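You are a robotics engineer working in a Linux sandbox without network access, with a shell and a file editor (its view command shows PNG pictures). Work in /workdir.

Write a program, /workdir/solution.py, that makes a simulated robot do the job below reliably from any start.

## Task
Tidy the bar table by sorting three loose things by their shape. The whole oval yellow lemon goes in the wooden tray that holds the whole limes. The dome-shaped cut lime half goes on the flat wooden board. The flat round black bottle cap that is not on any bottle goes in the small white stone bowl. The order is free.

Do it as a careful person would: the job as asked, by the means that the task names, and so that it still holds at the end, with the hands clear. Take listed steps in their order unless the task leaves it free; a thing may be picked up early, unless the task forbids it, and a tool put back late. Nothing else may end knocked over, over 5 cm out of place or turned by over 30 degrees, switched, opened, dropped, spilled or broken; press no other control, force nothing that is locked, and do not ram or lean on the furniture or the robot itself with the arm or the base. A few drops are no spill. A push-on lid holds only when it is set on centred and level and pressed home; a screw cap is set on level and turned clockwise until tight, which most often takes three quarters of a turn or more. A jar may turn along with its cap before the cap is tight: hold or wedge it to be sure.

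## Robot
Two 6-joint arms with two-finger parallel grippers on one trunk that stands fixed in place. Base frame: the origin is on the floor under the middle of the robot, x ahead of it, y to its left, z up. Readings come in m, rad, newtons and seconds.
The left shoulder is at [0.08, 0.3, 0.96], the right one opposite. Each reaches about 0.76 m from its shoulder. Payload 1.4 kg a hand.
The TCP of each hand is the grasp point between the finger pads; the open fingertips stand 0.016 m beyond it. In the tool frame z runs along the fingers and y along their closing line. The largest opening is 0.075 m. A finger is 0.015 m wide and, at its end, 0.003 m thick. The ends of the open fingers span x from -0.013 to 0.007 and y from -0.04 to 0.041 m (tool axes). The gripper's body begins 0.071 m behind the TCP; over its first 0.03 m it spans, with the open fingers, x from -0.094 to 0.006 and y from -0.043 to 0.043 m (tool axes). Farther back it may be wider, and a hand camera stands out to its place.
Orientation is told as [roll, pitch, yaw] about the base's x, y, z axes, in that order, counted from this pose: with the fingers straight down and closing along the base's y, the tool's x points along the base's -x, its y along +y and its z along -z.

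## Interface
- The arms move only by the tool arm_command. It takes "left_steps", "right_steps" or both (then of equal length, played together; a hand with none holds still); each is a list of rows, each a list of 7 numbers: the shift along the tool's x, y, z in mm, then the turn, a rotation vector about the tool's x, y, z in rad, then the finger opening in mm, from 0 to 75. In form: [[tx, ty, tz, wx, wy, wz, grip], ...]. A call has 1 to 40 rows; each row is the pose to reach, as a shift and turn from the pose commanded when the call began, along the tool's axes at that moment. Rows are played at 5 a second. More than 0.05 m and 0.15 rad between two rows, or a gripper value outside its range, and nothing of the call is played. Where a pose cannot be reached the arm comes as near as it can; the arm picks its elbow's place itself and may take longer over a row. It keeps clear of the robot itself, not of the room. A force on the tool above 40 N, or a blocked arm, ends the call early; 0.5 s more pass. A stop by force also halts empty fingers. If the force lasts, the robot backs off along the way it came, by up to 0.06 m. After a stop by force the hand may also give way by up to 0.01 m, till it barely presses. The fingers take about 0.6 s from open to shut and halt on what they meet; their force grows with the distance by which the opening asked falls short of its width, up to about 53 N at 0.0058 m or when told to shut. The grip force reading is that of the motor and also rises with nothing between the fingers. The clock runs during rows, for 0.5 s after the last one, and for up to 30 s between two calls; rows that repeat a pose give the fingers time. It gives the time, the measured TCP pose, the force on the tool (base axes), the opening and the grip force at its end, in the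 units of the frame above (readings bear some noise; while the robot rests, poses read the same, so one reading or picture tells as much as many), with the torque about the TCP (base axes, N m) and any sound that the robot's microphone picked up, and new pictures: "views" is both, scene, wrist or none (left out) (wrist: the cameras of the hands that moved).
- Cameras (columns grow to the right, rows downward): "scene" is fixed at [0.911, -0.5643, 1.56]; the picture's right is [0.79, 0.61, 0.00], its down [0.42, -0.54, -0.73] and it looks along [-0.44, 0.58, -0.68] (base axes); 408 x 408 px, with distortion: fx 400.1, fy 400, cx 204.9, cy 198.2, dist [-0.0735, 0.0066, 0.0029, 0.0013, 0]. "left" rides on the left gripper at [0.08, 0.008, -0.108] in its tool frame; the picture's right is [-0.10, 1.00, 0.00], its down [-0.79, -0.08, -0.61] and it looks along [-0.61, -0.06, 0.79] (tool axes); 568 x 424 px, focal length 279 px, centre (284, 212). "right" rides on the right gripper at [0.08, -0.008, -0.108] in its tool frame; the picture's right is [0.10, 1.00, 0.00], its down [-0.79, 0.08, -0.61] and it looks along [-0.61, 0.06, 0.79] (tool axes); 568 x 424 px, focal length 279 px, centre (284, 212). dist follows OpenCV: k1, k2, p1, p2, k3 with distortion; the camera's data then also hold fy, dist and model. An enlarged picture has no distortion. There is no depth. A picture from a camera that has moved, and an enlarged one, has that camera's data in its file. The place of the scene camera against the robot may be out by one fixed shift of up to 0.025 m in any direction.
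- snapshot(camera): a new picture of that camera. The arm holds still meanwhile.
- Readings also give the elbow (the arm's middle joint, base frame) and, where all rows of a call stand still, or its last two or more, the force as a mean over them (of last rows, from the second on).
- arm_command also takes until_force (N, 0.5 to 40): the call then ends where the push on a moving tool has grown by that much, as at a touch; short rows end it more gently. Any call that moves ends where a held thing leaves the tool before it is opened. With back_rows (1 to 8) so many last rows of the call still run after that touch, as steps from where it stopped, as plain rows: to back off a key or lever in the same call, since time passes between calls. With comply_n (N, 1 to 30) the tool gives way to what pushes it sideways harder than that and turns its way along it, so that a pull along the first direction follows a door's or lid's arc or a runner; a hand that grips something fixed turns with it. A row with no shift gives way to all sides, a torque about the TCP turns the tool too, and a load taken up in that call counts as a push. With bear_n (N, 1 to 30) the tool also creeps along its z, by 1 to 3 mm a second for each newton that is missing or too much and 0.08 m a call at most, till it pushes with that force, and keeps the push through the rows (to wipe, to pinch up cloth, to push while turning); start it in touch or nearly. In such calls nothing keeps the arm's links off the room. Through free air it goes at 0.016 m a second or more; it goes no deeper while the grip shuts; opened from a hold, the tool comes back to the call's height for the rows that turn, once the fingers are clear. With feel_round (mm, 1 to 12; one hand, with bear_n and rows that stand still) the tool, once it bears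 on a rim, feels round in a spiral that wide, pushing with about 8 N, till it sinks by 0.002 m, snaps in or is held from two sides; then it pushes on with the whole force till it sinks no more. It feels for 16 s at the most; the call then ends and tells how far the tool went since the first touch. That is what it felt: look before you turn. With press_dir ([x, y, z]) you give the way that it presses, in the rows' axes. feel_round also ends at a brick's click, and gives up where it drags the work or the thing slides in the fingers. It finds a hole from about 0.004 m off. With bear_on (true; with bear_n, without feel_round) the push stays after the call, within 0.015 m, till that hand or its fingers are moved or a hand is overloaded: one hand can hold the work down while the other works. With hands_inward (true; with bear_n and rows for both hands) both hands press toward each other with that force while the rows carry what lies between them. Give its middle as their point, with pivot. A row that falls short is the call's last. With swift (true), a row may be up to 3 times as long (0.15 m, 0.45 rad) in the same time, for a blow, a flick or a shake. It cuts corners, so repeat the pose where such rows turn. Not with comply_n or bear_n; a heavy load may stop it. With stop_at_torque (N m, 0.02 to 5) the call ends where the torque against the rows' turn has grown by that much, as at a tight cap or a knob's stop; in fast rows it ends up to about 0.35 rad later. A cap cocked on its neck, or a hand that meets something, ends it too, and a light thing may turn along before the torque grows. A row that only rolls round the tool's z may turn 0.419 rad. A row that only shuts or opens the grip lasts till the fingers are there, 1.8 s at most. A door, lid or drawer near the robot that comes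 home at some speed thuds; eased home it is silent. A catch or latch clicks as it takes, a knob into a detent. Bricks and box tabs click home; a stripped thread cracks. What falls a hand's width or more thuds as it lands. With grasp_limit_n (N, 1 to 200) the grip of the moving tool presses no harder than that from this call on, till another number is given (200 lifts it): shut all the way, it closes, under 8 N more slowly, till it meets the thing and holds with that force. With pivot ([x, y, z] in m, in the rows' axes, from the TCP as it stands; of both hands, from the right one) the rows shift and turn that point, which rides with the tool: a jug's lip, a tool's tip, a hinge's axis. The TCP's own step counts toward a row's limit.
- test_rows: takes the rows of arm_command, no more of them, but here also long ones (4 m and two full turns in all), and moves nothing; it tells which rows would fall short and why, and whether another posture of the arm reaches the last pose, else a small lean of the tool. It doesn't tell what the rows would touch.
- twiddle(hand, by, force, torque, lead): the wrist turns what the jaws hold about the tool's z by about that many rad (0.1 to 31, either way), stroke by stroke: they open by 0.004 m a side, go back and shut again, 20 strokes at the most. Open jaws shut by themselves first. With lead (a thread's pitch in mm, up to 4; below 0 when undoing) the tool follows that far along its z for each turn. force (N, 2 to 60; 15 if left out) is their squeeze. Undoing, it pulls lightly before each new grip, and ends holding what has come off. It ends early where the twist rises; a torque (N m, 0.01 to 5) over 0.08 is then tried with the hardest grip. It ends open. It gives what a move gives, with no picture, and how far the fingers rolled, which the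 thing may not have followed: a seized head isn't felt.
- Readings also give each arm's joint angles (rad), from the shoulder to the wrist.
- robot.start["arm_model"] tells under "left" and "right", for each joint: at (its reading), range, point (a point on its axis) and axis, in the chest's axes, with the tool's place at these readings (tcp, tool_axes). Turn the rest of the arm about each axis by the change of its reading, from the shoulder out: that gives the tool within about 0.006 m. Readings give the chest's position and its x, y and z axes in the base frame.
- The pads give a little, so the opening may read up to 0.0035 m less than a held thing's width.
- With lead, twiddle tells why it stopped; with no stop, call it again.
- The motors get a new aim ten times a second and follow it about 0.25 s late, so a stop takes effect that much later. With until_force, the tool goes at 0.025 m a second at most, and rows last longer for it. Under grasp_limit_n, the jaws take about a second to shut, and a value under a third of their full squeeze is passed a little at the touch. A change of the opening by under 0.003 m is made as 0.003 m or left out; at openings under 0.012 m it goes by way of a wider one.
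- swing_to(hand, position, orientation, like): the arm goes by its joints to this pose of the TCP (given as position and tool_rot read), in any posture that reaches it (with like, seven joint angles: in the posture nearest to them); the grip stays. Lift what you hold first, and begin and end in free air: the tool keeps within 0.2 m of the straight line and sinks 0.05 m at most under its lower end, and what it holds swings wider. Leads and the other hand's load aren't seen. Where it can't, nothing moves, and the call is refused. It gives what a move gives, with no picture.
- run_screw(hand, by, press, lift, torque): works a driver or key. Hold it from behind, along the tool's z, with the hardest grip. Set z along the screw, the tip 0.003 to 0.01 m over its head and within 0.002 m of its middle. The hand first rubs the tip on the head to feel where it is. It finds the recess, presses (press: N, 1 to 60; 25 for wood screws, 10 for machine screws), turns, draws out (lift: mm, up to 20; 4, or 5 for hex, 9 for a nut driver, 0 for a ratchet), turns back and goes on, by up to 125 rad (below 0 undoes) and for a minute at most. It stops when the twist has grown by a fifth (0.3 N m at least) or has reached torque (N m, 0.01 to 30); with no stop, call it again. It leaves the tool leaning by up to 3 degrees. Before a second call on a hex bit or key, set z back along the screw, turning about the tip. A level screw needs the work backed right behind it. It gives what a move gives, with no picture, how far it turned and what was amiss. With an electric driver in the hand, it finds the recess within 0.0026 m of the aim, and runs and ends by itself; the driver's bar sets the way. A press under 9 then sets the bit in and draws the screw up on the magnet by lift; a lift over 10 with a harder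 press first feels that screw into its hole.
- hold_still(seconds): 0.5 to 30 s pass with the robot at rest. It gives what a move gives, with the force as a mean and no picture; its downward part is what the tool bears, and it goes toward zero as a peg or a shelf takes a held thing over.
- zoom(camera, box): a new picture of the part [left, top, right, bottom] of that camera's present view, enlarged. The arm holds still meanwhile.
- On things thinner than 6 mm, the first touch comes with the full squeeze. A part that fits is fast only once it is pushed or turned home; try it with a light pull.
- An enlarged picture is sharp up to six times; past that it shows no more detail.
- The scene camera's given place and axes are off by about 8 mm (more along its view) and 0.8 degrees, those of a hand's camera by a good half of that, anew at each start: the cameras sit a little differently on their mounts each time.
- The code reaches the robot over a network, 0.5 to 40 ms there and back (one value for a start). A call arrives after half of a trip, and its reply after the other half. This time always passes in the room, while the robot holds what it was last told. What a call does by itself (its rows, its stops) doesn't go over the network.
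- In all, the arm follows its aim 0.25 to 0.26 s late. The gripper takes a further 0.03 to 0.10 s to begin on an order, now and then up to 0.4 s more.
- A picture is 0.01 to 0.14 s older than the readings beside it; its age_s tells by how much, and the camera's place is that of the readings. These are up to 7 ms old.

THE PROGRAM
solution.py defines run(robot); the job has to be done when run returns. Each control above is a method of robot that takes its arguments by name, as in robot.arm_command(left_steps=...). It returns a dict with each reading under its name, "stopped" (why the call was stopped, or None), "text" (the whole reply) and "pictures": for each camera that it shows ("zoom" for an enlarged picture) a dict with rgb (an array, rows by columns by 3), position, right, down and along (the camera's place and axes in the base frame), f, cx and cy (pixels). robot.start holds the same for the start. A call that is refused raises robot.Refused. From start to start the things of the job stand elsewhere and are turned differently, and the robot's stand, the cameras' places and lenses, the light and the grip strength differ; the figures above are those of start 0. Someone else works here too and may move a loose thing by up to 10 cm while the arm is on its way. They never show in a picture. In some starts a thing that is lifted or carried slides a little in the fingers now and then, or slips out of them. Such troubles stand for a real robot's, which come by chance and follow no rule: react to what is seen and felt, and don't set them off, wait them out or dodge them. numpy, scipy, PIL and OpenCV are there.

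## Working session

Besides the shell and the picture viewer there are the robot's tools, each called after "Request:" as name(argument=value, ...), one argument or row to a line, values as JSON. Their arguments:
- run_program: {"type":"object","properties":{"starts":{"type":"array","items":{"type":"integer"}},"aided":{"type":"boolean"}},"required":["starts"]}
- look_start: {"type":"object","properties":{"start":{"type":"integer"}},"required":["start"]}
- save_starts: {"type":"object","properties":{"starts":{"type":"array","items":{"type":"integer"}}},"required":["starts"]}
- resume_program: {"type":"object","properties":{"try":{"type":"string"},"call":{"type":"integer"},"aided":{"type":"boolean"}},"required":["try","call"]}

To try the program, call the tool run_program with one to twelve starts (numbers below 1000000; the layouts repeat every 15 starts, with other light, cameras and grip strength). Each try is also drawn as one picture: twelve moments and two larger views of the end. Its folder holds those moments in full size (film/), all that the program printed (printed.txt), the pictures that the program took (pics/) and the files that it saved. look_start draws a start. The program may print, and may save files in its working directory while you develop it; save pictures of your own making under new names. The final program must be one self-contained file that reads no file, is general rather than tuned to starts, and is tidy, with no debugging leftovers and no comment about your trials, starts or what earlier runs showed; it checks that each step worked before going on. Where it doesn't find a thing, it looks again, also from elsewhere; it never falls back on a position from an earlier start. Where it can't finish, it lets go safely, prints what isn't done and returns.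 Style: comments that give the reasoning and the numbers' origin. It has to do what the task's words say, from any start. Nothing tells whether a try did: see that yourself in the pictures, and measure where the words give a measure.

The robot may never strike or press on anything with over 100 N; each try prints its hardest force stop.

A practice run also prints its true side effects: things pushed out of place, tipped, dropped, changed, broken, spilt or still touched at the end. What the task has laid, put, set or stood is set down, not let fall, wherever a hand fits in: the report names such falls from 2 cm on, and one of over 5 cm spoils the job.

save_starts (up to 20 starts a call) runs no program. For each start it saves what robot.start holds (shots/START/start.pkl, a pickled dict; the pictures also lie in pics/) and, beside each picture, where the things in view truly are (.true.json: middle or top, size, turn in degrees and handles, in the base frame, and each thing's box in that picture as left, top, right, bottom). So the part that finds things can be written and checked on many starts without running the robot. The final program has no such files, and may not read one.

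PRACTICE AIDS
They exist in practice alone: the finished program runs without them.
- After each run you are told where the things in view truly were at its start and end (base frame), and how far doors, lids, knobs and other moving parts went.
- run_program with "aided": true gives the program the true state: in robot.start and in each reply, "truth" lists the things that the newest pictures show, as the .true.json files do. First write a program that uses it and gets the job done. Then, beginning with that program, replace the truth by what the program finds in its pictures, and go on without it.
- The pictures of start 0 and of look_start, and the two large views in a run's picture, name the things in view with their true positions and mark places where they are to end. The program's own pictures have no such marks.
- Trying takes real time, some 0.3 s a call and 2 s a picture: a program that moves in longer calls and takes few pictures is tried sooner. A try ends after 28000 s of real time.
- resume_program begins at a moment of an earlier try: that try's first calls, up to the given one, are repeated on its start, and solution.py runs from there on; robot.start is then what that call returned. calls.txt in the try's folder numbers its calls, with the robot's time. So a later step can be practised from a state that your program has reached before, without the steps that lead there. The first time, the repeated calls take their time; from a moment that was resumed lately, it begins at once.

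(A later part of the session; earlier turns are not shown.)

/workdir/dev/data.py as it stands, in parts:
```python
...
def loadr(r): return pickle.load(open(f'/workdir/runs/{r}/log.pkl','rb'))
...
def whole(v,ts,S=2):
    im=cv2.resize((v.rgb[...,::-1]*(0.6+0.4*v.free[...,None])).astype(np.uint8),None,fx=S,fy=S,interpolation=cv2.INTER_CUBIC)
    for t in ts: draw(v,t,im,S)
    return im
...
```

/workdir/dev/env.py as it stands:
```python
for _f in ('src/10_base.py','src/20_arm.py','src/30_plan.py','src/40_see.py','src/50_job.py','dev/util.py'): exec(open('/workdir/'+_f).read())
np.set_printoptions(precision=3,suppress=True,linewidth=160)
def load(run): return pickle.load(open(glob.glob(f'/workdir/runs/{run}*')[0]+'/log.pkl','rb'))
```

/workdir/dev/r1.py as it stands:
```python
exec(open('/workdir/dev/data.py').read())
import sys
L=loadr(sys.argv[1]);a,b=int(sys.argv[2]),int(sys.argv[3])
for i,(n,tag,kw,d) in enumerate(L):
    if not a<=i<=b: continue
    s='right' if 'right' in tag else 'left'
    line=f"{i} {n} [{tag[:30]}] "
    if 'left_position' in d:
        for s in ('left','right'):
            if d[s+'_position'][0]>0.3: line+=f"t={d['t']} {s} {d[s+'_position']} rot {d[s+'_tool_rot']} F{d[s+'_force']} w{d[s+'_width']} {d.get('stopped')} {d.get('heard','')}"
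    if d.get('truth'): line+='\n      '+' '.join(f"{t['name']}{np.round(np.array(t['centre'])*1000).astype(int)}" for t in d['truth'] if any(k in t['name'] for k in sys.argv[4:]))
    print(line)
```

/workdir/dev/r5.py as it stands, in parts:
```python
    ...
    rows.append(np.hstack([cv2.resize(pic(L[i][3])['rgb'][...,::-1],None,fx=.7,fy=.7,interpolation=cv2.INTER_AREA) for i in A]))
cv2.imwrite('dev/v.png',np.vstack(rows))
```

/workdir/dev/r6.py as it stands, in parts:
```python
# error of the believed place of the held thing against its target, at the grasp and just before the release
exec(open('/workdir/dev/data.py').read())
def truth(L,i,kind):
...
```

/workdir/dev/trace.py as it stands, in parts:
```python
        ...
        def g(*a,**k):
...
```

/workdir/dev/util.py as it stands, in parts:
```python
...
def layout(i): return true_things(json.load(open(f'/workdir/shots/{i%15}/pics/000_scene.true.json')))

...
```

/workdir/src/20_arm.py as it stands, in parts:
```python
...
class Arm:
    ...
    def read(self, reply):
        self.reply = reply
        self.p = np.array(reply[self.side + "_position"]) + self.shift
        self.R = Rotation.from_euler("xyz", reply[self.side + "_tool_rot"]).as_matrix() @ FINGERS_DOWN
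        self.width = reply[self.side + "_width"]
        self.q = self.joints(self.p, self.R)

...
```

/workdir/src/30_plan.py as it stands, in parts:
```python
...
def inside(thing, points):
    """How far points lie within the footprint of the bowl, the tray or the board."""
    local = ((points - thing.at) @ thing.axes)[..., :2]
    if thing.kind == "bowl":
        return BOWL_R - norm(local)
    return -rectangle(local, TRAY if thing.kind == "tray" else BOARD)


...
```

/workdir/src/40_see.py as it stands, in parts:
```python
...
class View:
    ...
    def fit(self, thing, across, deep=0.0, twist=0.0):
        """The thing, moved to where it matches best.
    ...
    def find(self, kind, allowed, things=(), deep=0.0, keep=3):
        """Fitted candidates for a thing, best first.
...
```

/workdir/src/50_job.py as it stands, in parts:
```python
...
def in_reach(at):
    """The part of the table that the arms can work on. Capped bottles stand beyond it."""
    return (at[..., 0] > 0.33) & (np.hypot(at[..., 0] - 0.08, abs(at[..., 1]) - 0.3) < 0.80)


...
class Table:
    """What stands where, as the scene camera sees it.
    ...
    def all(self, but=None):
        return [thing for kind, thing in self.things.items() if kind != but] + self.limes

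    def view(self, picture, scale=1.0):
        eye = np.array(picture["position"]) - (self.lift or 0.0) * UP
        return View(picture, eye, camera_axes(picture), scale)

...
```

Request:
run_program(
  starts=[30,31,33,34,35,36,37,38,40,41,43,44],
  aided=true,
)

```text
start 30: the program ran to its end; ended at 190 s after 121 calls; force stops 0; side effects: none; picture: runs/015_start30/film.png
truly, at the start (base frame, m): lemon middle [0.508, -0.197, 0.928], turned 44.0 degrees; wooden fruit tray middle [0.7, -0.18, 0.917], turned 0.0 degrees; lime half middle [0.505, -0.003, 0.913], turned 86.0 degrees; wooden board middle [0.672, 0.275, 0.911], turned 101.0 degrees; whiskey cap middle [0.59, 0.005, 0.907], turned -70.0 degrees; white mortar middle [0.72, 0.0, 0.925], turned -90.0 degrees; lime middle [0.629, -0.213, 0.929], turned -82.0 degrees; lime middle [0.631, -0.138, 0.929], turned -92.0 degrees; lime middle [0.699, -0.215, 0.929], turned -82.0 degrees; lime middle [0.701, -0.14, 0.929], turned -92.0 degrees; tongs middle [0.795, -0.415, 0.915], turned -86.0 degrees
truly, at the end (base frame, m): lemon middle [0.78, -0.187, 0.934], turned 57.0 degrees; wooden fruit tray middle [0.7, -0.18, 0.917], turned 0.0 degrees; lime half middle [0.637, 0.324, 0.935], turned 124.0 degrees; wooden board middle [0.708, 0.312, 0.911], turned 101.0 degrees; whiskey cap middle [0.714, 0.0, 0.919], turned -63.0 degrees; white mortar middle [0.718, 0.0, 0.925], turned -91.0 degrees

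start 31: the program ran to its end; ended at 362 s after 208 calls; force stops 0; side effects: none; picture: runs/015_start31/film.png
truly, at the start (base frame, m): lemon middle [0.457, -0.045, 0.928], turned 139.0 degrees; wooden fruit tray middle [0.65, -0.13, 0.917], turned 0.0 degrees; lime half middle [0.441, 0.18, 0.913], turned 30.0 degrees; wooden board middle [0.639, 0.313, 0.911], turned 96.0 degrees; whiskey cap middle [0.54, 0.055, 0.907], turned -70.0 degrees; white mortar middle [0.67, 0.05, 0.925], turned -90.0 degrees; lime middle [0.579, -0.163, 0.929], turned -82.0 degrees; lime middle [0.581, -0.088, 0.929], turned -92.0 degrees; lime middle [0.649, -0.165, 0.929], turned -82.0 degrees; lime middle [0.651, -0.09, 0.929], turned -92.0 degrees; tongs middle [0.745, -0.365, 0.915], turned -86.0 degrees
truly, at the end (base frame, m): lemon middle [0.73, -0.141, 0.934], turned 71.0 degrees; wooden fruit tray middle [0.65, -0.13, 0.917], turned 0.0 degrees; lime half middle [0.607, -0.393, 0.915], turned -34.0 degrees; wooden board middle [0.639, 0.313, 0.911], turned 96.0 degrees; whiskey cap middle [0.69, 0.043, 0.919], turned -76.0 degrees; white mortar middle [0.67, 0.05, 0.925], turned -90.0 degrees

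start 33: the program ran to its end; ended at 174 s after 97 calls; force stops 0; side effects: none; picture: runs/015_start33/film.png
truly, at the start (base frame, m): lemon middle [0.464, -0.132, 0.928], turned 123.0 degrees; wooden fruit tray middle [0.65, -0.13, 0.917], turned 0.0 degrees; lime half middle [0.456, 0.045, 0.913], turned 130.0 degrees; wooden board middle [0.557, 0.357, 0.911], turned -99.0 degrees; whiskey cap middle [0.54, 0.055, 0.907], turned -70.0 degrees; white mortar middle [0.692, 0.04, 0.925], turned 100.0 degrees; lime middle [0.579, -0.163, 0.929], turned -82.0 degrees; lime middle [0.581, -0.088, 0.929], turned -92.0 degrees; lime middle [0.649, -0.165, 0.929], turned -82.0 degrees; lime middle [0.651, -0.09, 0.929], turned -92.0 degrees; tongs middle [0.745, -0.365, 0.915], turned -86.0 degrees
truly, at the end (base frame, m): lemon middle [0.735, -0.135, 0.937], turned 71.0 degrees; wooden fruit tray middle [0.65, -0.13, 0.917], turned 0.0 degrees; lime half middle [0.554, 0.34, 0.935], turned 168.0 degrees; wooden board middle [0.557, 0.357, 0.911], turned -99.0 degrees; whiskey cap middle [0.707, 0.037, 0.919], turned -68.0 degrees; white mortar middle [0.692, 0.04, 0.925], turned 100.0 degrees

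start 34: the program ran to its end; ended at 183 s after 105 calls; force stops 0; side effects: none; picture: runs/015_start34/film.png
truly, at the start (base frame, m): lemon middle [0.512, -0.165, 0.928], turned 66.0 degrees; wooden fruit tray middle [0.7, -0.18, 0.917], turned 0.0 degrees; lime half middle [0.495, 0.114, 0.913], turned -156.0 degrees; wooden board middle [0.71, 0.2, 0.911], turned 0.0 degrees; whiskey cap middle [0.59, 0.005, 0.907], turned -70.0 degrees; white mortar middle [0.746, 0.003, 0.925], turned 180.0 degrees; lime middle [0.629, -0.213, 0.929], turned -82.0 degrees; lime middle [0.631, -0.138, 0.929], turned -92.0 degrees; lime middle [0.699, -0.215, 0.929], turned -82.0 degrees; lime middle [0.701, -0.14, 0.929], turned -92.0 degrees; tongs middle [0.795, -0.415, 0.915], turned -86.0 degrees
truly, at the end (base frame, m): lemon middle [0.779, -0.19, 0.934], turned 49.0 degrees; wooden fruit tray middle [0.701, -0.18, 0.917], turned 0.0 degrees; lime half middle [0.648, 0.208, 0.935], turned -144.0 degrees; wooden board middle [0.71, 0.2, 0.911], turned 0.0 degrees; whiskey cap middle [0.734, -0.009, 0.919], turned -79.0 degrees; white mortar middle [0.746, 0.003, 0.925], turned 179.0 degrees

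start 35: the program ran to its end; ended at 178 s after 109 calls; force stops 0; side effects: none; picture: runs/015_start35/film.png
truly, at the start (base frame, m): lemon middle [0.463, -0.055, 0.928], turned 99.0 degrees; wooden fruit tray middle [0.556, -0.291, 0.917], turned -9.0 degrees; lime half middle [0.455, 0.092, 0.913], turned 111.0 degrees; wooden board middle [0.654, 0.228, 0.911], turned 95.0 degrees; whiskey cap middle [0.54, -0.045, 0.907], turned -70.0 degrees; white mortar middle [0.702, -0.033, 0.925], turned -174.0 degrees; lime middle [0.481, -0.312, 0.929], turned -91.0 degrees; lime middle [0.495, -0.239, 0.929], turned -101.0 degrees; lime middle [0.55, -0.325, 0.929], turned -91.0 degrees; lime middle [0.563, -0.252, 0.929], turned -101.0 degrees
truly, at the end (base frame, m): lemon middle [0.624, -0.304, 0.934], turned 14.0 degrees; wooden fruit tray middle [0.556, -0.291, 0.917], turned -9.0 degrees; lime half middle [0.635, 0.289, 0.935], turned 142.0 degrees; wooden board middle [0.654, 0.228, 0.911], turned 95.0 degrees; whiskey cap middle [0.701, -0.033, 0.919], turned -88.0 degrees; white mortar middle [0.701, -0.033, 0.925], turned -175.0 degrees; lime middle [0.481, -0.312, 0.929], turned -91.0 degrees

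start 36: the program ran to its end; ended at 172 s after 102 calls; force stops 0; side effects: none; picture: runs/015_start36/film.png
truly, at the start (base frame, m): lemon middle [0.469, -0.042, 0.928], turned -124.0 degrees; wooden fruit tray middle [0.65, -0.13, 0.917], turned 0.0 degrees; lime half middle [0.446, 0.127, 0.913], turned 89.0 degrees; wooden board middle [0.567, 0.313, 0.911], turned 168.0 degrees; whiskey cap middle [0.54, 0.055, 0.907], turned -70.0 degrees; white mortar middle [0.743, 0.065, 0.925], turned -54.0 degrees; lime middle [0.579, -0.163, 0.929], turned -82.0 degrees; lime middle [0.581, -0.088, 0.929], turned -92.0 degrees; lime middle [0.649, -0.165, 0.929], turned -82.0 degrees; lime middle [0.651, -0.09, 0.929], turned -92.0 degrees; tongs middle [0.745, -0.365, 0.915], turned -86.0 degrees
truly, at the end (base frame, m): lemon middle [0.727, -0.139, 0.934], turned -124.0 degrees; wooden fruit tray middle [0.65, -0.13, 0.917], turned 0.0 degrees; lime half middle [0.529, 0.333, 0.935], turned 115.0 degrees; wooden board middle [0.567, 0.313, 0.911], turned 168.0 degrees; whiskey cap middle [0.743, 0.065, 0.919], turned -49.0 degrees; white mortar middle [0.743, 0.065, 0.925], turned -54.0 degrees

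start 37: the program ran to its end; ended at 169 s after 99 calls; force stops 0; side effects: none; picture: runs/015_start37/film.png
truly, at the start (base frame, m): lemon middle [0.492, -0.077, 0.928], turned 38.0 degrees; wooden fruit tray middle [0.608, -0.264, 0.917], turned -17.0 degrees; lime half middle [0.494, 0.139, 0.913], turned -127.0 degrees; wooden board middle [0.704, 0.215, 0.911], turned 3.0 degrees; whiskey cap middle [0.59, 0.005, 0.907], turned -70.0 degrees; white mortar middle [0.696, 0.017, 0.925], turned -174.0 degrees; lime middle [0.53, -0.275, 0.929], turned -99.0 degrees; lime middle [0.555, -0.204, 0.929], turned -109.0 degrees; lime middle [0.597, -0.297, 0.929], turned -99.0 degrees; lime middle [0.621, -0.226, 0.929], turned -109.0 degrees
truly, at the end (base frame, m): lemon middle [0.672, -0.298, 0.934], turned 26.0 degrees; wooden fruit tray middle [0.608, -0.264, 0.917], turned -17.0 degrees; lime half middle [0.613, 0.181, 0.935], turned -116.0 degrees; wooden board middle [0.704, 0.215, 0.911], turned 3.0 degrees; whiskey cap middle [0.696, 0.002, 0.919], turned -54.0 degrees; white mortar middle [0.696, 0.017, 0.925], turned -174.0 degrees

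start 38: the program ran to its end; ended at 179 s after 104 calls; force stops 0; side effects: none; picture: runs/015_start38/film.png
truly, at the start (base frame, m): lemon middle [0.442, -0.227, 0.928], turned -36.0 degrees; wooden fruit tray middle [0.65, -0.23, 0.917], turned 0.0 degrees; lime half middle [0.461, -0.083, 0.913], turned 173.0 degrees; wooden board middle [0.594, 0.237, 0.911], turned -177.0 degrees; whiskey cap middle [0.54, -0.045, 0.907], turned -70.0 degrees; white mortar middle [0.714, -0.045, 0.925], turned -110.0 degrees; lime middle [0.579, -0.263, 0.929], turned -82.0 degrees; lime middle [0.581, -0.188, 0.929], turned -92.0 degrees; lime middle [0.649, -0.265, 0.929], turned -82.0 degrees; lime middle [0.651, -0.19, 0.929], turned -92.0 degrees
truly, at the end (base frame, m): lemon middle [0.73, -0.229, 0.934], turned 53.0 degrees; wooden fruit tray middle [0.65, -0.23, 0.917], turned 0.0 degrees; lime half middle [0.582, 0.233, 0.935], turned -151.0 degrees; wooden board middle [0.594, 0.237, 0.911], turned -177.0 degrees; whiskey cap middle [0.726, -0.039, 0.919], turned -106.0 degrees; white mortar middle [0.714, -0.045, 0.925], turned -110.0 degrees

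start 40: the program ran to its end; ended at 185 s after 110 calls; force stops 0; side effects: none; picture: runs/015_start40/film.png
truly, at the start (base frame, m): lemon middle [0.414, -0.262, 0.928], turned -131.0 degrees; wooden fruit tray middle [0.642, -0.261, 0.917], turned 1.0 degrees; lime half middle [0.383, -0.1, 0.913], turned -42.0 degrees; wooden board middle [0.537, 0.17, 0.911], turned 9.0 degrees; whiskey cap middle [0.49, -0.095, 0.907], turned -70.0 degrees; white mortar middle [0.629, -0.068, 0.925], turned -158.0 degrees; lime middle [0.571, -0.294, 0.929], turned -81.0 degrees; lime middle [0.573, -0.219, 0.929], turned -91.0 degrees; lime middle [0.641, -0.296, 0.929], turned -81.0 degrees; lime middle [0.643, -0.221, 0.929], turned -91.0 degrees; tongs middle [0.695, -0.515, 0.915], turned -86.0 degrees
truly, at the end (base frame, m): lemon middle [0.725, -0.272, 0.934], turned -129.0 degrees; wooden fruit tray middle [0.642, -0.261, 0.917], turned 1.0 degrees; lime half middle [0.524, 0.148, 0.935], turned -10.0 degrees; wooden board middle [0.537, 0.17, 0.911], turned 9.0 degrees; whiskey cap middle [0.639, -0.064, 0.919], turned -78.0 degrees; white mortar middle [0.628, -0.069, 0.925], turned -157.0 degrees

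start 41: the program ran to its end; ended at 186 s after 108 calls; force stops 0; side effects: none; picture: runs/015_start41/film.png
truly, at the start (base frame, m): lemon middle [0.454, -0.179, 0.928], turned 103.0 degrees; wooden fruit tray middle [0.65, -0.18, 0.917], turned 0.0 degrees; lime half middle [0.431, 0.044, 0.913], turned -102.0 degrees; wooden board middle [0.625, 0.284, 0.911], turned 2.0 degrees; whiskey cap middle [0.54, 0.005, 0.907], turned -70.0 degrees; white mortar middle [0.698, 0.001, 0.925], turned 84.0 degrees; lime middle [0.579, -0.213, 0.929], turned -82.0 degrees; lime middle [0.581, -0.138, 0.929], turned -92.0 degrees; lime middle [0.649, -0.215, 0.929], turned -82.0 degrees; lime middle [0.651, -0.14, 0.929], turned -92.0 degrees
truly, at the end (base frame, m): lemon middle [0.729, -0.182, 0.934], turned 48.0 degrees; wooden fruit tray middle [0.65, -0.18, 0.917], turned 0.0 degrees; lime half middle [0.587, 0.277, 0.935], turned -70.0 degrees; wooden board middle [0.625, 0.284, 0.911], turned 2.0 degrees; whiskey cap middle [0.706, 0.0, 0.919], turned -81.0 degrees; white mortar middle [0.698, 0.0, 0.925], turned 85.0 degrees

start 43: the program ran to its end; ended at 170 s after 100 calls; force stops 0; side effects: none; picture: runs/015_start43/film.png
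truly, at the start (base frame, m): lemon middle [0.409, -0.2, 0.928], turned 70.0 degrees; wooden fruit tray middle [0.6, -0.18, 0.917], turned 0.0 degrees; lime half middle [0.404, 0.152, 0.913], turned -168.0 degrees; wooden board middle [0.673, 0.223, 0.911], turned -6.0 degrees; whiskey cap middle [0.49, 0.005, 0.907], turned -70.0 degrees; white mortar middle [0.676, 0.003, 0.925], turned -120.0 degrees; lime middle [0.529, -0.213, 0.929], turned -82.0 degrees; lime middle [0.531, -0.138, 0.929], turned -92.0 degrees; lime middle [0.599, -0.215, 0.929], turned -82.0 degrees; lime middle [0.601, -0.14, 0.929], turned -92.0 degrees; tongs middle [0.695, -0.415, 0.915], turned -86.0 degrees
truly, at the end (base frame, m): lemon middle [0.678, -0.213, 0.934], turned 45.0 degrees; wooden fruit tray middle [0.6, -0.18, 0.917], turned 0.0 degrees; lime half middle [0.613, 0.233, 0.935], turned -154.0 degrees; wooden board middle [0.673, 0.223, 0.911], turned -6.0 degrees; whiskey cap middle [0.683, 0.002, 0.919], turned -66.0 degrees; white mortar middle [0.676, 0.003, 0.925], turned -120.0 degrees

start 44: the program ran to its end; ended at 188 s after 104 calls; force stops 0; side effects: none; picture: runs/015_start44/film.png
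truly, at the start (base frame, m): lemon middle [0.469, -0.106, 0.928], turned -74.0 degrees; wooden fruit tray middle [0.65, -0.13, 0.917], turned 0.0 degrees; lime half middle [0.455, 0.093, 0.913], turned 116.0 degrees; wooden board middle [0.601, 0.321, 0.911], turned -172.0 degrees; whiskey cap middle [0.54, 0.055, 0.907], turned -70.0 degrees; white mortar middle [0.729, 0.051, 0.925], turned 24.0 degrees; lime middle [0.579, -0.163, 0.929], turned -82.0 degrees; lime middle [0.581, -0.088, 0.929], turned -92.0 degrees; lime middle [0.649, -0.165, 0.929], turned -82.0 degrees; lime middle [0.651, -0.09, 0.929], turned -92.0 degrees; tongs middle [0.745, -0.365, 0.915], turned -86.0 degrees
truly, at the end (base frame, m): lemon middle [0.73, -0.125, 0.937], turned 45.0 degrees; wooden fruit tray middle [0.65, -0.13, 0.917], turned 0.0 degrees; lime half middle [0.544, 0.284, 0.935], turned 148.0 degrees; wooden board middle [0.601, 0.321, 0.911], turned -172.0 degrees; whiskey cap middle [0.726, 0.051, 0.919], turned -94.0 degrees; white mortar middle [0.729, 0.051, 0.925], turned 24.0 degrees
```

```bash
cd /workdir && grep -v survey runs/015_start31/out.txt | cut -c1-150 | sed -n 14,100p; grep -h confirm runs/015*/out.txt | awk '{print ($3=="None")}' | sort | uniq -c; python dev/r1.py 015_start30 40 80 board | grep -A1 -E 'snapshot|zoom|arm_command' | cut -c1-120 | grep -B1 board | awk 'NR%1==0' | head -60
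```

```text
 32 set_grip right p [ 692 -152  941] w 0.0691 F [-2.  0. -1.]
 36 set_grip right p [ 128 -498  993] w 0.075 F [-0. -0. -1.]
 40 plan_grasp right half 0.03 [428 182 921] tilt 39
 40 plan_release right 0.04 [ 588 -386  944] thing [ 591 -386  936] tilt 39 gap 1
 40 plan_grasp right half 0.03 [428 182 921] tilt 39
 43 sight half[502 180 909]@0.92 off [72 -4 -4] up [ 1. -1.] p [407 152 970] shift [-13  10  -2]
 44 confirm half[503 171 913]@1.05 off [ 1 -9  4]
 44 plan_grasp right half 0.09 [501 169 921] tilt 49
 47 sight half[506 171 914]@1.01 off [ 4 -1  1] up [ 1. -1.] p [469 135 955] shift [-12   1   2]
 48 confirm half[503 171 913]@1.03 off [-4  0 -1]
 51 sight half[502 171 914]@1.00 off [-1 -1  1] up [ 1. -1.] p [486 156 944] shift [-16   1   0]
 54 sight half[504 172 912]@0.85 off [ 2  1 -1] up [3. 1.] p [501 168 923] shift [-15   2   0]
 57 sight half[502 172 913]@0.81 off [0 1 0] up [4. 2.] p [502 169 926] shift [-16   1   0]
 60 sight half[501 172 913]@0.82 off [-2  1  0] up [3. 1.] p [500 169 925] shift [-16   0   1]
 63 sight half[501 170 914]@0.81 off [-1 -1  1] up [2. 0.] p [501 169 922] shift [-14  -1   0]
 64 set_grip right p [502 169 921] w 0.0535 F [-6. -6. -0.]
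 65 pick half[5 0 6]@0.00 w 0.0535
 65 plan_release right 0.04 [ 589 -400  944] thing [ 590 -400  936] tilt 50 gap 1
 71 set_grip right p [ 591 -400  949] w 0.0693 F [-4.  0.  0.]
 75 set_grip right p [ 129 -509  994] w 0.075 F [ 0. -0. -0.]
 79 plan_grasp left cap 0.02 [521  63 919] tilt 40
 79 plan_release left 0.15 [668  51 938] thing [678  47 929] tilt 57 gap 7
 79 plan_grasp left cap 0.02 [521  63 919] tilt 40
 82 sight cap[534  54 909]@0.98 off [ 6 -6  2] up [-0.  2.] p [486  79 964] shift [-9  5  0]
 83 confirm cap[528  58 907]@0.84 off [-6  5 -2]
 86 sight cap[524  60 909]@0.96 off [-3  2  2] up [0. 1.] p [505  67 938] shift [-16  10  -1]
 89 sight cap[529  61 907]@0.95 off [1 3 0] up [-0.  1.] p [519  63 920] shift [-12   8  -3]
 90 set_grip left p [520  60 920] w 0.0372 F [-3.  2. -0.]
 91 pick cap[ 3  0 15]@0.00 w 0.0372
 91 plan_release left 0.16 [668  53 940] thing [677  48 929] tilt 58 gap 7
 97 set_grip left p [666  53 937] w 0.053 F [ 1. -0.  0.]
101 set_grip left p [127 513 992] w 0.075 F [-0. -0. -1.]
108 complete [bowl[658  54 924]@1.03 tray[ 636 -126  917]@0.49 board[ 586 -400  911]@0.56 cap[658  54 917]@0.00 lemon[ 718 -135  934]@1.02 lime[ 565 -
111 complete [bowl[658  54 924]@1.03 tray[ 636 -126  917]@0.49 board[ 586 -400  911]@0.56 cap[658  54 917]@0.00 lemon[ 718 -135  934]@1.02 lime[ 565 -
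114 complete [bowl[658  54 924]@1.03 tray[ 636 -126  917]@0.49 board[ 586 -400  911]@0.56 cap[658  54 917]@0.00 lemon[ 718 -135  934]@1.02 lime[ 565 -
119 complete [bowl[658  54 924]@1.03 tray[ 636 -126  917]@0.49 board[ 586 -400  911]@0.56 cap[658  54 917]@0.00 lemon[ 718 -135  934]@1.02 lime[ 565 -
122 complete [bowl[658  54 924]@1.03 tray[ 636 -126  917]@0.49 board[ 586 -400  911]@0.56 cap[658  54 917]@0.00 lemon[ 718 -135  934]@1.02 lime[ 565 -
125 complete [bowl[658  54 924]@1.03 tray[ 636 -126  917]@0.49 board[ 586 -400  911]@0.56 cap[658  54 917]@0.00 lemon[ 718 -135  934]@1.02 lime[ 565 -
half: not found
134 complete [bowl[658  54 924]@1.03 tray[ 636 -126  917]@0.49 board[ 586 -400  911]@0.54 cap[658  54 917]@0.00 lemon[ 718 -135  934]@1.02 lime[ 565 -
137 complete [bowl[658  54 924]@1.03 tray[ 636 -126  917]@0.49 board[ 586 -400  911]@0.54 cap[658  54 917]@0.00 lemon[ 718 -135  934]@1.02 lime[ 565 -
140 complete [bowl[658  54 924]@1.03 tray[ 636 -126  917]@0.49 board[ 586 -400  911]@0.54 cap[658  54 917]@0.00 lemon[ 718 -135  934]@1.02 lime[ 565 -
145 complete [bowl[658  54 924]@1.03 tray[ 636 -126  917]@0.49 board[ 586 -400  911]@0.54 cap[658  54 917]@0.00 lemon[ 718 -135  934]@1.02 lime[ 565 -
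148 complete [bowl[658  54 924]@1.03 tray[ 636 -126  917]@0.49 board[ 586 -400  911]@0.54 cap[658  54 917]@0.00 lemon[ 718 -135  934]@1.02 lime[ 565 -
151 complete [bowl[658  54 924]@1.03 tray[ 636 -126  917]@0.49 board[ 586 -400  911]@0.54 cap[658  54 917]@0.00 lemon[ 718 -135  934]@1.02 lime[ 565 -
half: not found
160 complete [bowl[658  54 924]@1.03 tray[ 636 -126  917]@0.49 board[ 586 -400  911]@0.56 cap[658  54 917]@0.00 lemon[ 718 -135  934]@1.02 lime[ 565 -
163 complete [bowl[658  54 924]@1.03 tray[ 636 -126  917]@0.49 board[ 586 -400  911]@0.56 cap[658  54 917]@0.00 lemon[ 718 -135  934]@1.02 lime[ 565 -
166 complete [bowl[658  54 924]@1.03 tray[ 636 -126  917]@0.49 board[ 586 -400  911]@0.56 cap[658  54 917]@0.00 lemon[ 718 -135  934]@1.02 lime[ 565 -
171 complete [bowl[658  54 924]@1.03 tray[ 636 -126  917]@0.49 board[ 586 -400  911]@0.56 cap[658  54 917]@0.00 lemon[ 718 -135  934]@1.02 lime[ 565 -
174 complete [bowl[658  54 924]@1.03 tray[ 636 -126  917]@0.49 board[ 586 -400  911]@0.56 cap[658  54 917]@0.00 lemon[ 718 -135  934]@1.02 lime[ 565 -
177 complete [bowl[658  54 924]@1.03 tray[ 636 -126  917]@0.49 board[ 586 -400  911]@0.56 cap[658  54 917]@0.00 lemon[ 718 -135  934]@1.02 lime[ 565 -
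half: not found
186 complete [bowl[658  54 924]@1.03 tray[ 636 -126  917]@0.49 board[ 585 -400  911]@0.56 cap[658  54 917]@0.00 lemon[ 718 -135  934]@1.02 lime[ 565 -
189 complete [bowl[658  54 924]@1.03 tray[ 636 -126  917]@0.49 board[ 585 -400  911]@0.56 cap[658  54 917]@0.00 lemon[ 718 -135  934]@1.02 lime[ 565 -
192 complete [bowl[658  54 924]@1.03 tray[ 636 -126  917]@0.49 board[ 585 -400  911]@0.56 cap[658  54 917]@0.00 lemon[ 718 -135  934]@1.02 lime[ 565 -
197 complete [bowl[658  54 924]@1.03 tray[ 636 -126  917]@0.49 board[ 585 -400  911]@0.56 cap[658  54 917]@0.00 lemon[ 718 -135  934]@1.02 lime[ 565 -
200 complete [bowl[658  54 924]@1.03 tray[ 636 -126  917]@0.49 board[ 585 -400  911]@0.56 cap[658  54 917]@0.00 lemon[ 718 -135  934]@1.02 lime[ 565 -
203 complete [bowl[658  54 924]@1.03 tray[ 636 -126  917]@0.49 board[ 585 -400  911]@0.56 cap[658  54 917]@0.00 lemon[ 718 -135  934]@1.02 lime[ 565 -
half: not found
Not done: half
     46 0
     11 1
40 arm_command [set_grip right] t=62.6 right [0.7595, -0.2001, 0.9568] rot [-0.709, -0.918, 1.114] F[-6.1, -1.1, -1.2] w
      wooden board[672 275 911]
41 arm_command [set_grip right] t=64.5 right [0.724, -0.2109, 0.9732] rot [-0.694, -0.913, 1.098] F[8.8, 1.7, 1.9] w0.06
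      wooden board[672 275 911]
42 arm_command [set_grip right] 
      wooden board[672 275 911]
--
44 arm_command [set_grip right] 
      wooden board[672 275 911]
45 snapshot [survey ] 
      wooden board[672 275 911]
46 zoom [survey ] 
      wooden board[672 275 911]
47 zoom [survey ] 
      wooden board[672 275 911]
48 zoom [survey ] 
      wooden board[672 275 911]
49 arm_command [plan_grasp left half[514   2 9] t=87.0 left [0.4785, 0.0097, 0.9831] rot [-0.002, -0.452, -0.553] F[-5.7
      wooden board[708 312 911]
--
51 snapshot [sight left half[514   2 913]@1] 
      wooden board[708 312 911]
52 zoom [confirm half[517  -8 915]@0.91] 
      wooden board[708 312 911]
53 arm_command [plan_grasp left half[514   1 9] t=90.0 left [0.4777, 0.0024, 0.9833] rot [0.0, -0.443, -0.584] F[-5.8, 4
      wooden board[708 312 911]
--
55 snapshot [sight left half[514   1 913]@1] 
      wooden board[708 312 911]
56 zoom [confirm half[514   1 913]@0.93] 
      wooden board[708 312 911]
57 arm_command [confirm half[514   1 913]@0.93] t=93.0 left [0.4913, -0.0072, 0.9546] rot [0.004, -0.449, -0.583] F[1.3,
      wooden board[708 312 911]
--
59 snapshot [sight left half[514   1 913]@1] 
      wooden board[708 312 911]
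60 arm_command [sight left half[514   1 913]@1] t=96.0 left [0.5009, -0.0113, 0.9273] rot [-0.009, -0.445, -0.569] F[-4.
      wooden board[708 312 911]
--
62 snapshot [sight left half[514   1 913]@1] 
      wooden board[708 312 911]
63 arm_command [sight left half[514   1 913]@1] t=98.3 left [0.5025, -0.0112, 0.9279] rot [-0.009, -0.448, -0.565] F[-2.
      wooden board[708 312 911]
--
65 snapshot [sight left half[514   1 913]@1] 
      wooden board[708 312 911]
66 arm_command [sight left half[514   1 913]@1] t=100.4 left [0.5019, -0.0106, 0.9252] rot [-0.01, -0.443, -0.566] F[6.4
      wooden board[708 312 911]
--
68 snapshot [sight left half[514   1 913]@1] 
      wooden board[708 312 911]
69 arm_command [sight left half[514   1 913]@1] t=102.8 left [0.5037, -0.0096, 0.937] rot [-0.012, -0.459, -0.562] F[-5.
      wooden board[708 312 911]
--
71 snapshot [sight left half[514   1 913]@1] 
      wooden board[708 312 911]
72 arm_command [set_grip left] t=106.1 left [0.504, -0.0094, 0.9372] rot [-0.01, -0.459, -0.559] F[-2.0, 0.9, -0.5] w0.0
      wooden board[708 312 911]
--
74 arm_command [plan_release left half[ 6  0 1] t=117.0 left [0.6365, 0.3259, 0.9788] rot [-0.012, -0.674, 0.08] F[5.5, 
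```

View /workdir/runs/015_start31/film.png

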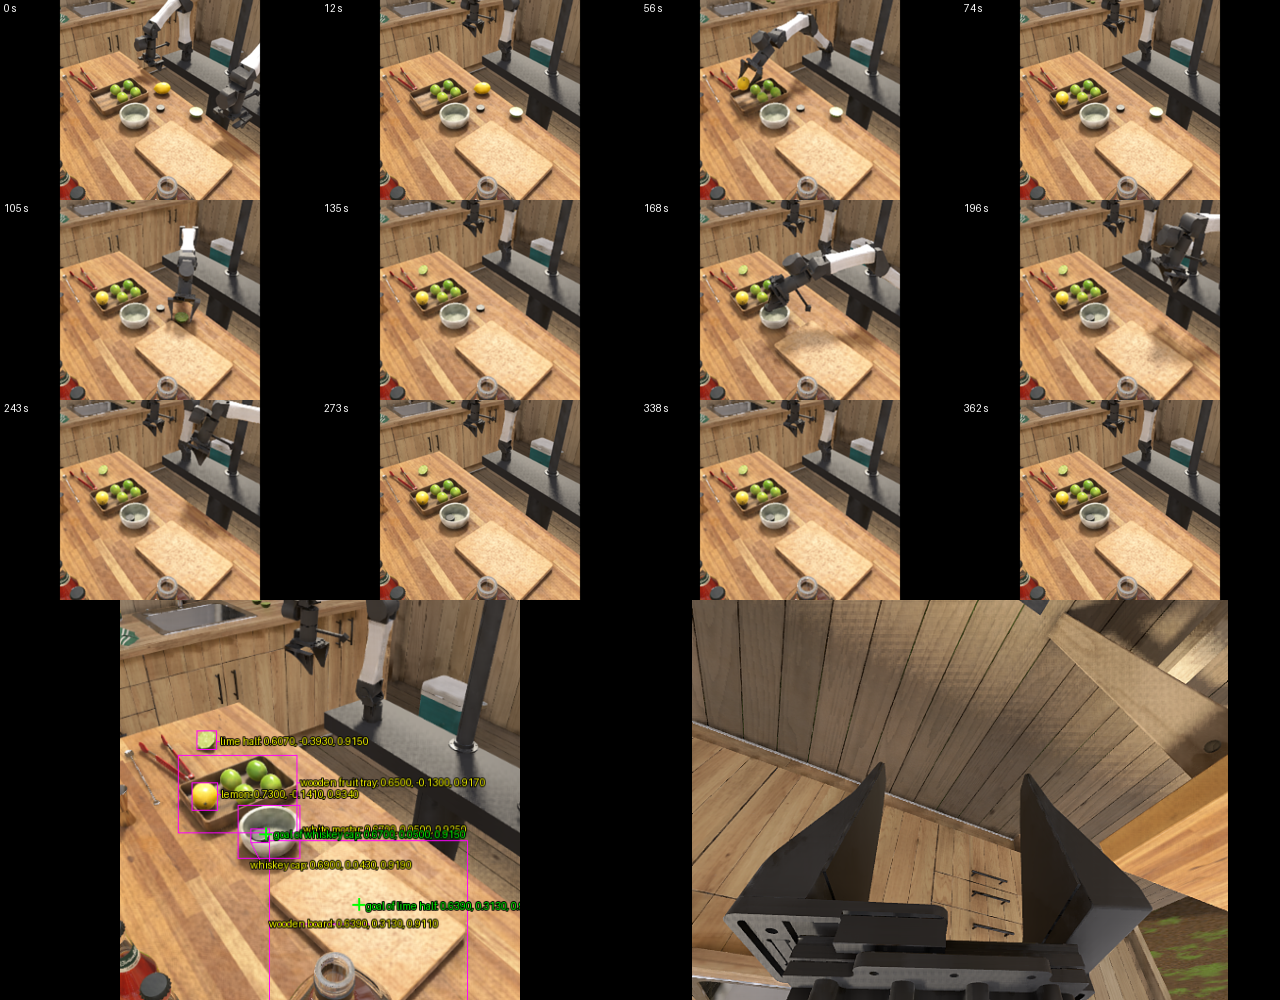

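```bash
cd /workdir && for r in runs/013* runs/014* runs/015*; do grep -m1 survey $r/out.txt | grep -o -E '(lift [-0-9.]+|(board|tray|bowl)\[[^]]*\]@[0-9.]+)' | tr '\n' ' ' | sed 's/\[bowl/bowl/'; echo $r; done; cat > dev/r7.py <<'EOF'
exec(open('/workdir/dev/data.py').read())
L=loadr('015_start31')
i=[k for k,x in enumerate(L) if x[0]=='snapshot'][0]
print([(k,x[0],x[2]) for k,x in enumerate(L[i:i+6],i)])
T=Table(None);T.lift=float(open('runs/015_start31/out.txt').readline().split()[3]);w=T.view(pic(L[i][3]))
W=layout(31);others=[t for t in W if t.kind in('bowl','tray')]
allowed=lambda at:in_reach(at)&(at[:,0]>0.44)&np.all([inside(o,at)<-0.08 for o in others],axis=0)
F=w.find('board',allowed,keep=4)
for f in F: print(f.at,f.score)
b=[t for t in W if t.kind=='board'][0];g=w.fit(b,0.03,0.04,[0,0,.06]);print('true',b.at,g.at,g.score)
g2=w.fit(b,0.03,0,[0,0,.06]);print(g2.at,g2.score)
cv2.imwrite('dev/v.png',whole(w,F+[g],2))
EOF
python dev/r7.py
```

```text
lift 0.021 bowl[667  27 924]@1.01 tray[ 643 -151  917]@0.62 board[640 287 911]@1.11 runs/013_start16
lift 0.016 bowl[757  12 924]@1.01 tray[ 597 -222  917]@0.60 board[732 201 911]@0.95 runs/013_start17
lift 0.013 bowl[736  -2 924]@0.99 tray[ 686 -183  917]@0.56 board[700 194 911]@1.03 runs/013_start19
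lift 0.025 bowl[713 -24 924]@1.09 tray[ 570 -282  917]@0.56 board[662 235 911]@1.05 runs/013_start20
lift 0.002 bowl[733  69 924]@1.01 tray[ 643 -126  917]@0.50 board[557 316 911]@1.11 runs/013_start21
lift 0.010 bowl[714 -41 924]@1.00 tray[ 653 -227  917]@0.44 board[590 236 911]@0.95 runs/013_start23
lift 0.002 bowl[750 -11 924]@1.04 tray[ 695 -188  917]@0.47 board[711 248 911]@1.19 runs/013_start24
lift 0.019 bowl[ 739 -108  924]@1.02 tray[ 585 -274  917]@0.64 board[565  99 911]@0.98 runs/013_start27
lift 0.022 bowl[729  -9 924]@0.98 tray[ 566 -235  917]@0.59 board[705 178 911]@0.88 runs/014_start32
lift 0.015 bowl[728   6 924]@1.00 tray[ 709 -172  917]@0.54 board[677 277 911]@1.11 runs/015_start30
lift 0.011 bowl[658  54 924]@1.00 tray[ 635 -126  917]@0.47 board[ 584 -400  911]@0.56 runs/015_start31
lift 0.038 bowl[698  65 924]@0.98 tray[ 660 -107  917]@0.57 board[559 377 911]@1.10 runs/015_start33
lift 0.019 bowl[754  -2 924]@1.03 tray[ 704 -180  917]@0.60 board[720 192 911]@1.01 runs/015_start34
lift 0.005 bowl[693 -45 924]@0.97 tray[ 545 -305  917]@0.47 board[646 215 911]@1.13 runs/015_start35
lift 0.028 bowl[764  59 924]@1.04 tray[ 670 -135  917]@0.45 board[586 307 911]@0.99 runs/015_start36
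lift -0.009 bowl[700  30 924]@1.00 tray[ 612 -243  917]@0.51 board[709 228 911]@0.79 runs/015_start37
lift 0.028 bowl[697 -60 924]@0.95 tray[ 633 -248  917]@0.54 board[574 216 911]@1.05 runs/015_start38
lift 0.004 bowl[647 -84 924]@0.98 tray[ 668 -274  917]@0.59 board[554 150 911]@1.13 runs/015_start40
lift 0.014 bowl[696  -8 924]@0.98 tray[ 649 -188  917]@0.52 board[620 276 911]@0.98 runs/015_start41
lift 0.013 bowl[673  12 924]@0.93 tray[ 596 -172  917]@0.49 board[670 231 911]@1.13 runs/015_start43
lift -0.010 bowl[710  63 924]@1.02 tray[ 630 -118  917]@0.50 board[583 330 911]@0.99 runs/015_start44
[(7, 'snapshot', {'camera': 'scene'}), (8, 'zoom', {'camera': 'scene', 'box': [100, 185, 205, 289]}), (9, 'zoom', {'camera': 'scene', 'box': [45, 98, 220, 272]}), (10, 'zoom', {'camera': 'scene', 'box': [17, 69, 162, 214]}), (11, 'arm_command', {}), (12, 'hold_still', {'seconds': 0.5})]
[ 0.587 -0.4    0.911] 0.5375591806868409
[ 0.556 -0.399  0.911] 0.47660538134071756
[0.626 0.315 0.911] 0.43159154946805856
[ 0.644 -0.4    0.911] 0.41825752516924164
true [0.639 0.313 0.911] [0.622 0.311 0.903] 0.6872830319237351
[0.629 0.316 0.911] 0.47145182151903187
```

View /workdir/dev/v.png

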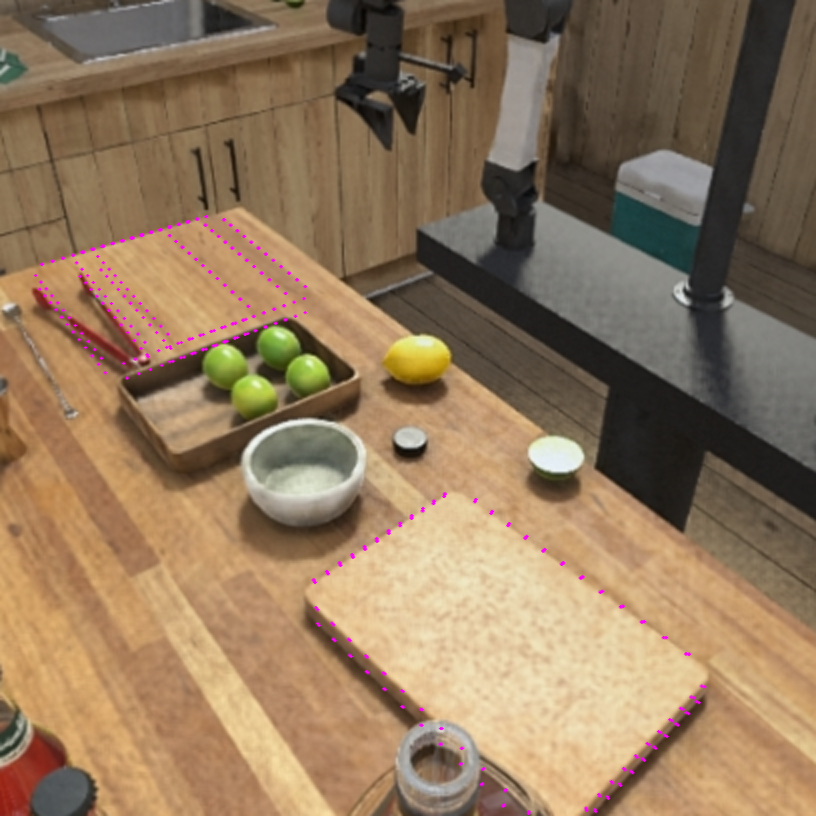

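Request:
save_starts(
  starts=[1000,1001,1002,1003,1004,1005,1006,1007,1008,1009,1010,1011,1012,1013,1014,1015,1016,1017,1018,1019],
)

```text
shots/1000: start.pkl, pics/000_scene.true.json, pics/000_right.true.json, pics/000_left.true.json
shots/1001: start.pkl, pics/000_scene.true.json, pics/000_right.true.json, pics/000_left.true.json
shots/1002: start.pkl, pics/000_scene.true.json, pics/000_right.true.json, pics/000_left.true.json
shots/1003: start.pkl, pics/000_scene.true.json, pics/000_right.true.json, pics/000_left.true.json
shots/1004: start.pkl, pics/000_scene.true.json, pics/000_right.true.json, pics/000_left.true.json
shots/1005: start.pkl, pics/000_scene.true.json, pics/000_right.true.json, pics/000_left.true.json
shots/1006: start.pkl, pics/000_scene.true.json, pics/000_right.true.json, pics/000_left.true.json
shots/1007: start.pkl, pics/000_scene.true.json, pics/000_right.true.json, pics/000_left.true.json
shots/1008: start.pkl, pics/000_scene.true.json, pics/000_right.true.json, pics/000_left.true.json
shots/1009: start.pkl, pics/000_scene.true.json, pics/000_right.true.json, pics/000_left.true.json
shots/1010: start.pkl, pics/000_scene.true.json, pics/000_right.true.json, pics/000_left.true.json
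shots/1011: start.pkl, pics/000_scene.true.json, pics/000_right.true.json, pics/000_left.true.json
shots/1012: start.pkl, pics/000_scene.true.json, pics/000_right.true.json, pics/000_left.true.json
shots/1013: start.pkl, pics/000_scene.true.json, pics/000_right.true.json, pics/000_left.true.json
shots/1014: start.pkl, pics/000_scene.true.json, pics/000_right.true.json, pics/000_left.true.json
shots/1015: start.pkl, pics/000_scene.true.json, pics/000_right.true.json, pics/000_left.true.json
shots/1016: start.pkl, pics/000_scene.true.json, pics/000_right.true.json, pics/000_left.true.json
shots/1017: start.pkl, pics/000_scene.true.json, pics/000_right.true.json, pics/000_left.true.json
shots/1018: start.pkl, pics/000_scene.true.json, pics/000_right.true.json, pics/000_left.true.json
shots/1019: start.pkl, pics/000_scene.true.json, pics/000_right.true.json, pics/000_left.true.json
```

Request:
save_starts(
  starts=[1020,1021,1022,1023,1024,1025,1026,1027,1028,1029,1030,1031,1032,1033,1034,1035,1036,1037,1038,1039],
)

```text
shots/1020: start.pkl, pics/000_scene.true.json, pics/000_right.true.json, pics/000_left.true.json
shots/1021: start.pkl, pics/000_scene.true.json, pics/000_right.true.json, pics/000_left.true.json
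shots/1022: start.pkl, pics/000_scene.true.json, pics/000_right.true.json, pics/000_left.true.json
shots/1023: start.pkl, pics/000_scene.true.json, pics/000_right.true.json, pics/000_left.true.json
shots/1024: start.pkl, pics/000_scene.true.json, pics/000_right.true.json, pics/000_left.true.json
shots/1025: start.pkl, pics/000_scene.true.json, pics/000_right.true.json, pics/000_left.true.json
shots/1026: start.pkl, pics/000_scene.true.json, pics/000_right.true.json, pics/000_left.true.json
shots/1027: start.pkl, pics/000_scene.true.json, pics/000_right.true.json, pics/000_left.true.json
shots/1028: start.pkl, pics/000_scene.true.json, pics/000_right.true.json, pics/000_left.true.json
shots/1029: start.pkl, pics/000_scene.true.json, pics/000_right.true.json, pics/000_left.true.json
shots/1030: start.pkl, pics/000_scene.true.json, pics/000_right.true.json, pics/000_left.true.json
shots/1031: start.pkl, pics/000_scene.true.json, pics/000_right.true.json, pics/000_left.true.json
shots/1032: start.pkl, pics/000_scene.true.json, pics/000_right.true.json, pics/000_left.true.json
shots/1033: start.pkl, pics/000_scene.true.json, pics/000_right.true.json, pics/000_left.true.json
shots/1034: start.pkl, pics/000_scene.true.json, pics/000_right.true.json, pics/000_left.true.json
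shots/1035: start.pkl, pics/000_scene.true.json, pics/000_right.true.json, pics/000_left.true.json
shots/1036: start.pkl, pics/000_scene.true.json, pics/000_right.true.json, pics/000_left.true.json
shots/1037: start.pkl, pics/000_scene.true.json, pics/000_right.true.json, pics/000_left.true.json
shots/1038: start.pkl, pics/000_scene.true.json, pics/000_right.true.json, pics/000_left.true.json
shots/1039: start.pkl, pics/000_scene.true.json, pics/000_right.true.json, pics/000_left.true.json
```

Request:
save_starts(
  starts=[1040,1041,1042,1043,1044,1045,1046,1047,1048,1049,1050,1051,1052,1053,1054,1055,1056,1057,1058,1059],
)

```text
shots/1040: start.pkl, pics/000_scene.true.json, pics/000_right.true.json, pics/000_left.true.json
shots/1041: start.pkl, pics/000_scene.true.json, pics/000_right.true.json, pics/000_left.true.json
shots/1042: start.pkl, pics/000_scene.true.json, pics/000_right.true.json, pics/000_left.true.json
shots/1043: start.pkl, pics/000_scene.true.json, pics/000_right.true.json, pics/000_left.true.json
shots/1044: start.pkl, pics/000_scene.true.json, pics/000_right.true.json, pics/000_left.true.json
shots/1045: start.pkl, pics/000_scene.true.json, pics/000_right.true.json, pics/000_left.true.json
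shots/1046: start.pkl, pics/000_scene.true.json, pics/000_right.true.json, pics/000_left.true.json
shots/1047: start.pkl, pics/000_scene.true.json, pics/000_right.true.json, pics/000_left.true.json
shots/1048: start.pkl, pics/000_scene.true.json, pics/000_right.true.json, pics/000_left.true.json
shots/1049: start.pkl, pics/000_scene.true.json, pics/000_right.true.json, pics/000_left.true.json
shots/1050: start.pkl, pics/000_scene.true.json, pics/000_right.true.json, pics/000_left.true.json
shots/1051: start.pkl, pics/000_scene.true.json, pics/000_right.true.json, pics/000_left.true.json
shots/1052: start.pkl, pics/000_scene.true.json, pics/000_right.true.json, pics/000_left.true.json
shots/1053: start.pkl, pics/000_scene.true.json, pics/000_right.true.json, pics/000_left.true.json
shots/1054: start.pkl, pics/000_scene.true.json, pics/000_right.true.json, pics/000_left.true.json
shots/1055: start.pkl, pics/000_scene.true.json, pics/000_right.true.json, pics/000_left.true.json
shots/1056: start.pkl, pics/000_scene.true.json, pics/000_right.true.json, pics/000_left.true.json
shots/1057: start.pkl, pics/000_scene.true.json, pics/000_right.true.json, pics/000_left.true.json
shots/1058: start.pkl, pics/000_scene.true.json, pics/000_right.true.json, pics/000_left.true.json
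shots/1059: start.pkl, pics/000_scene.true.json, pics/000_right.true.json, pics/000_left.true.json
```

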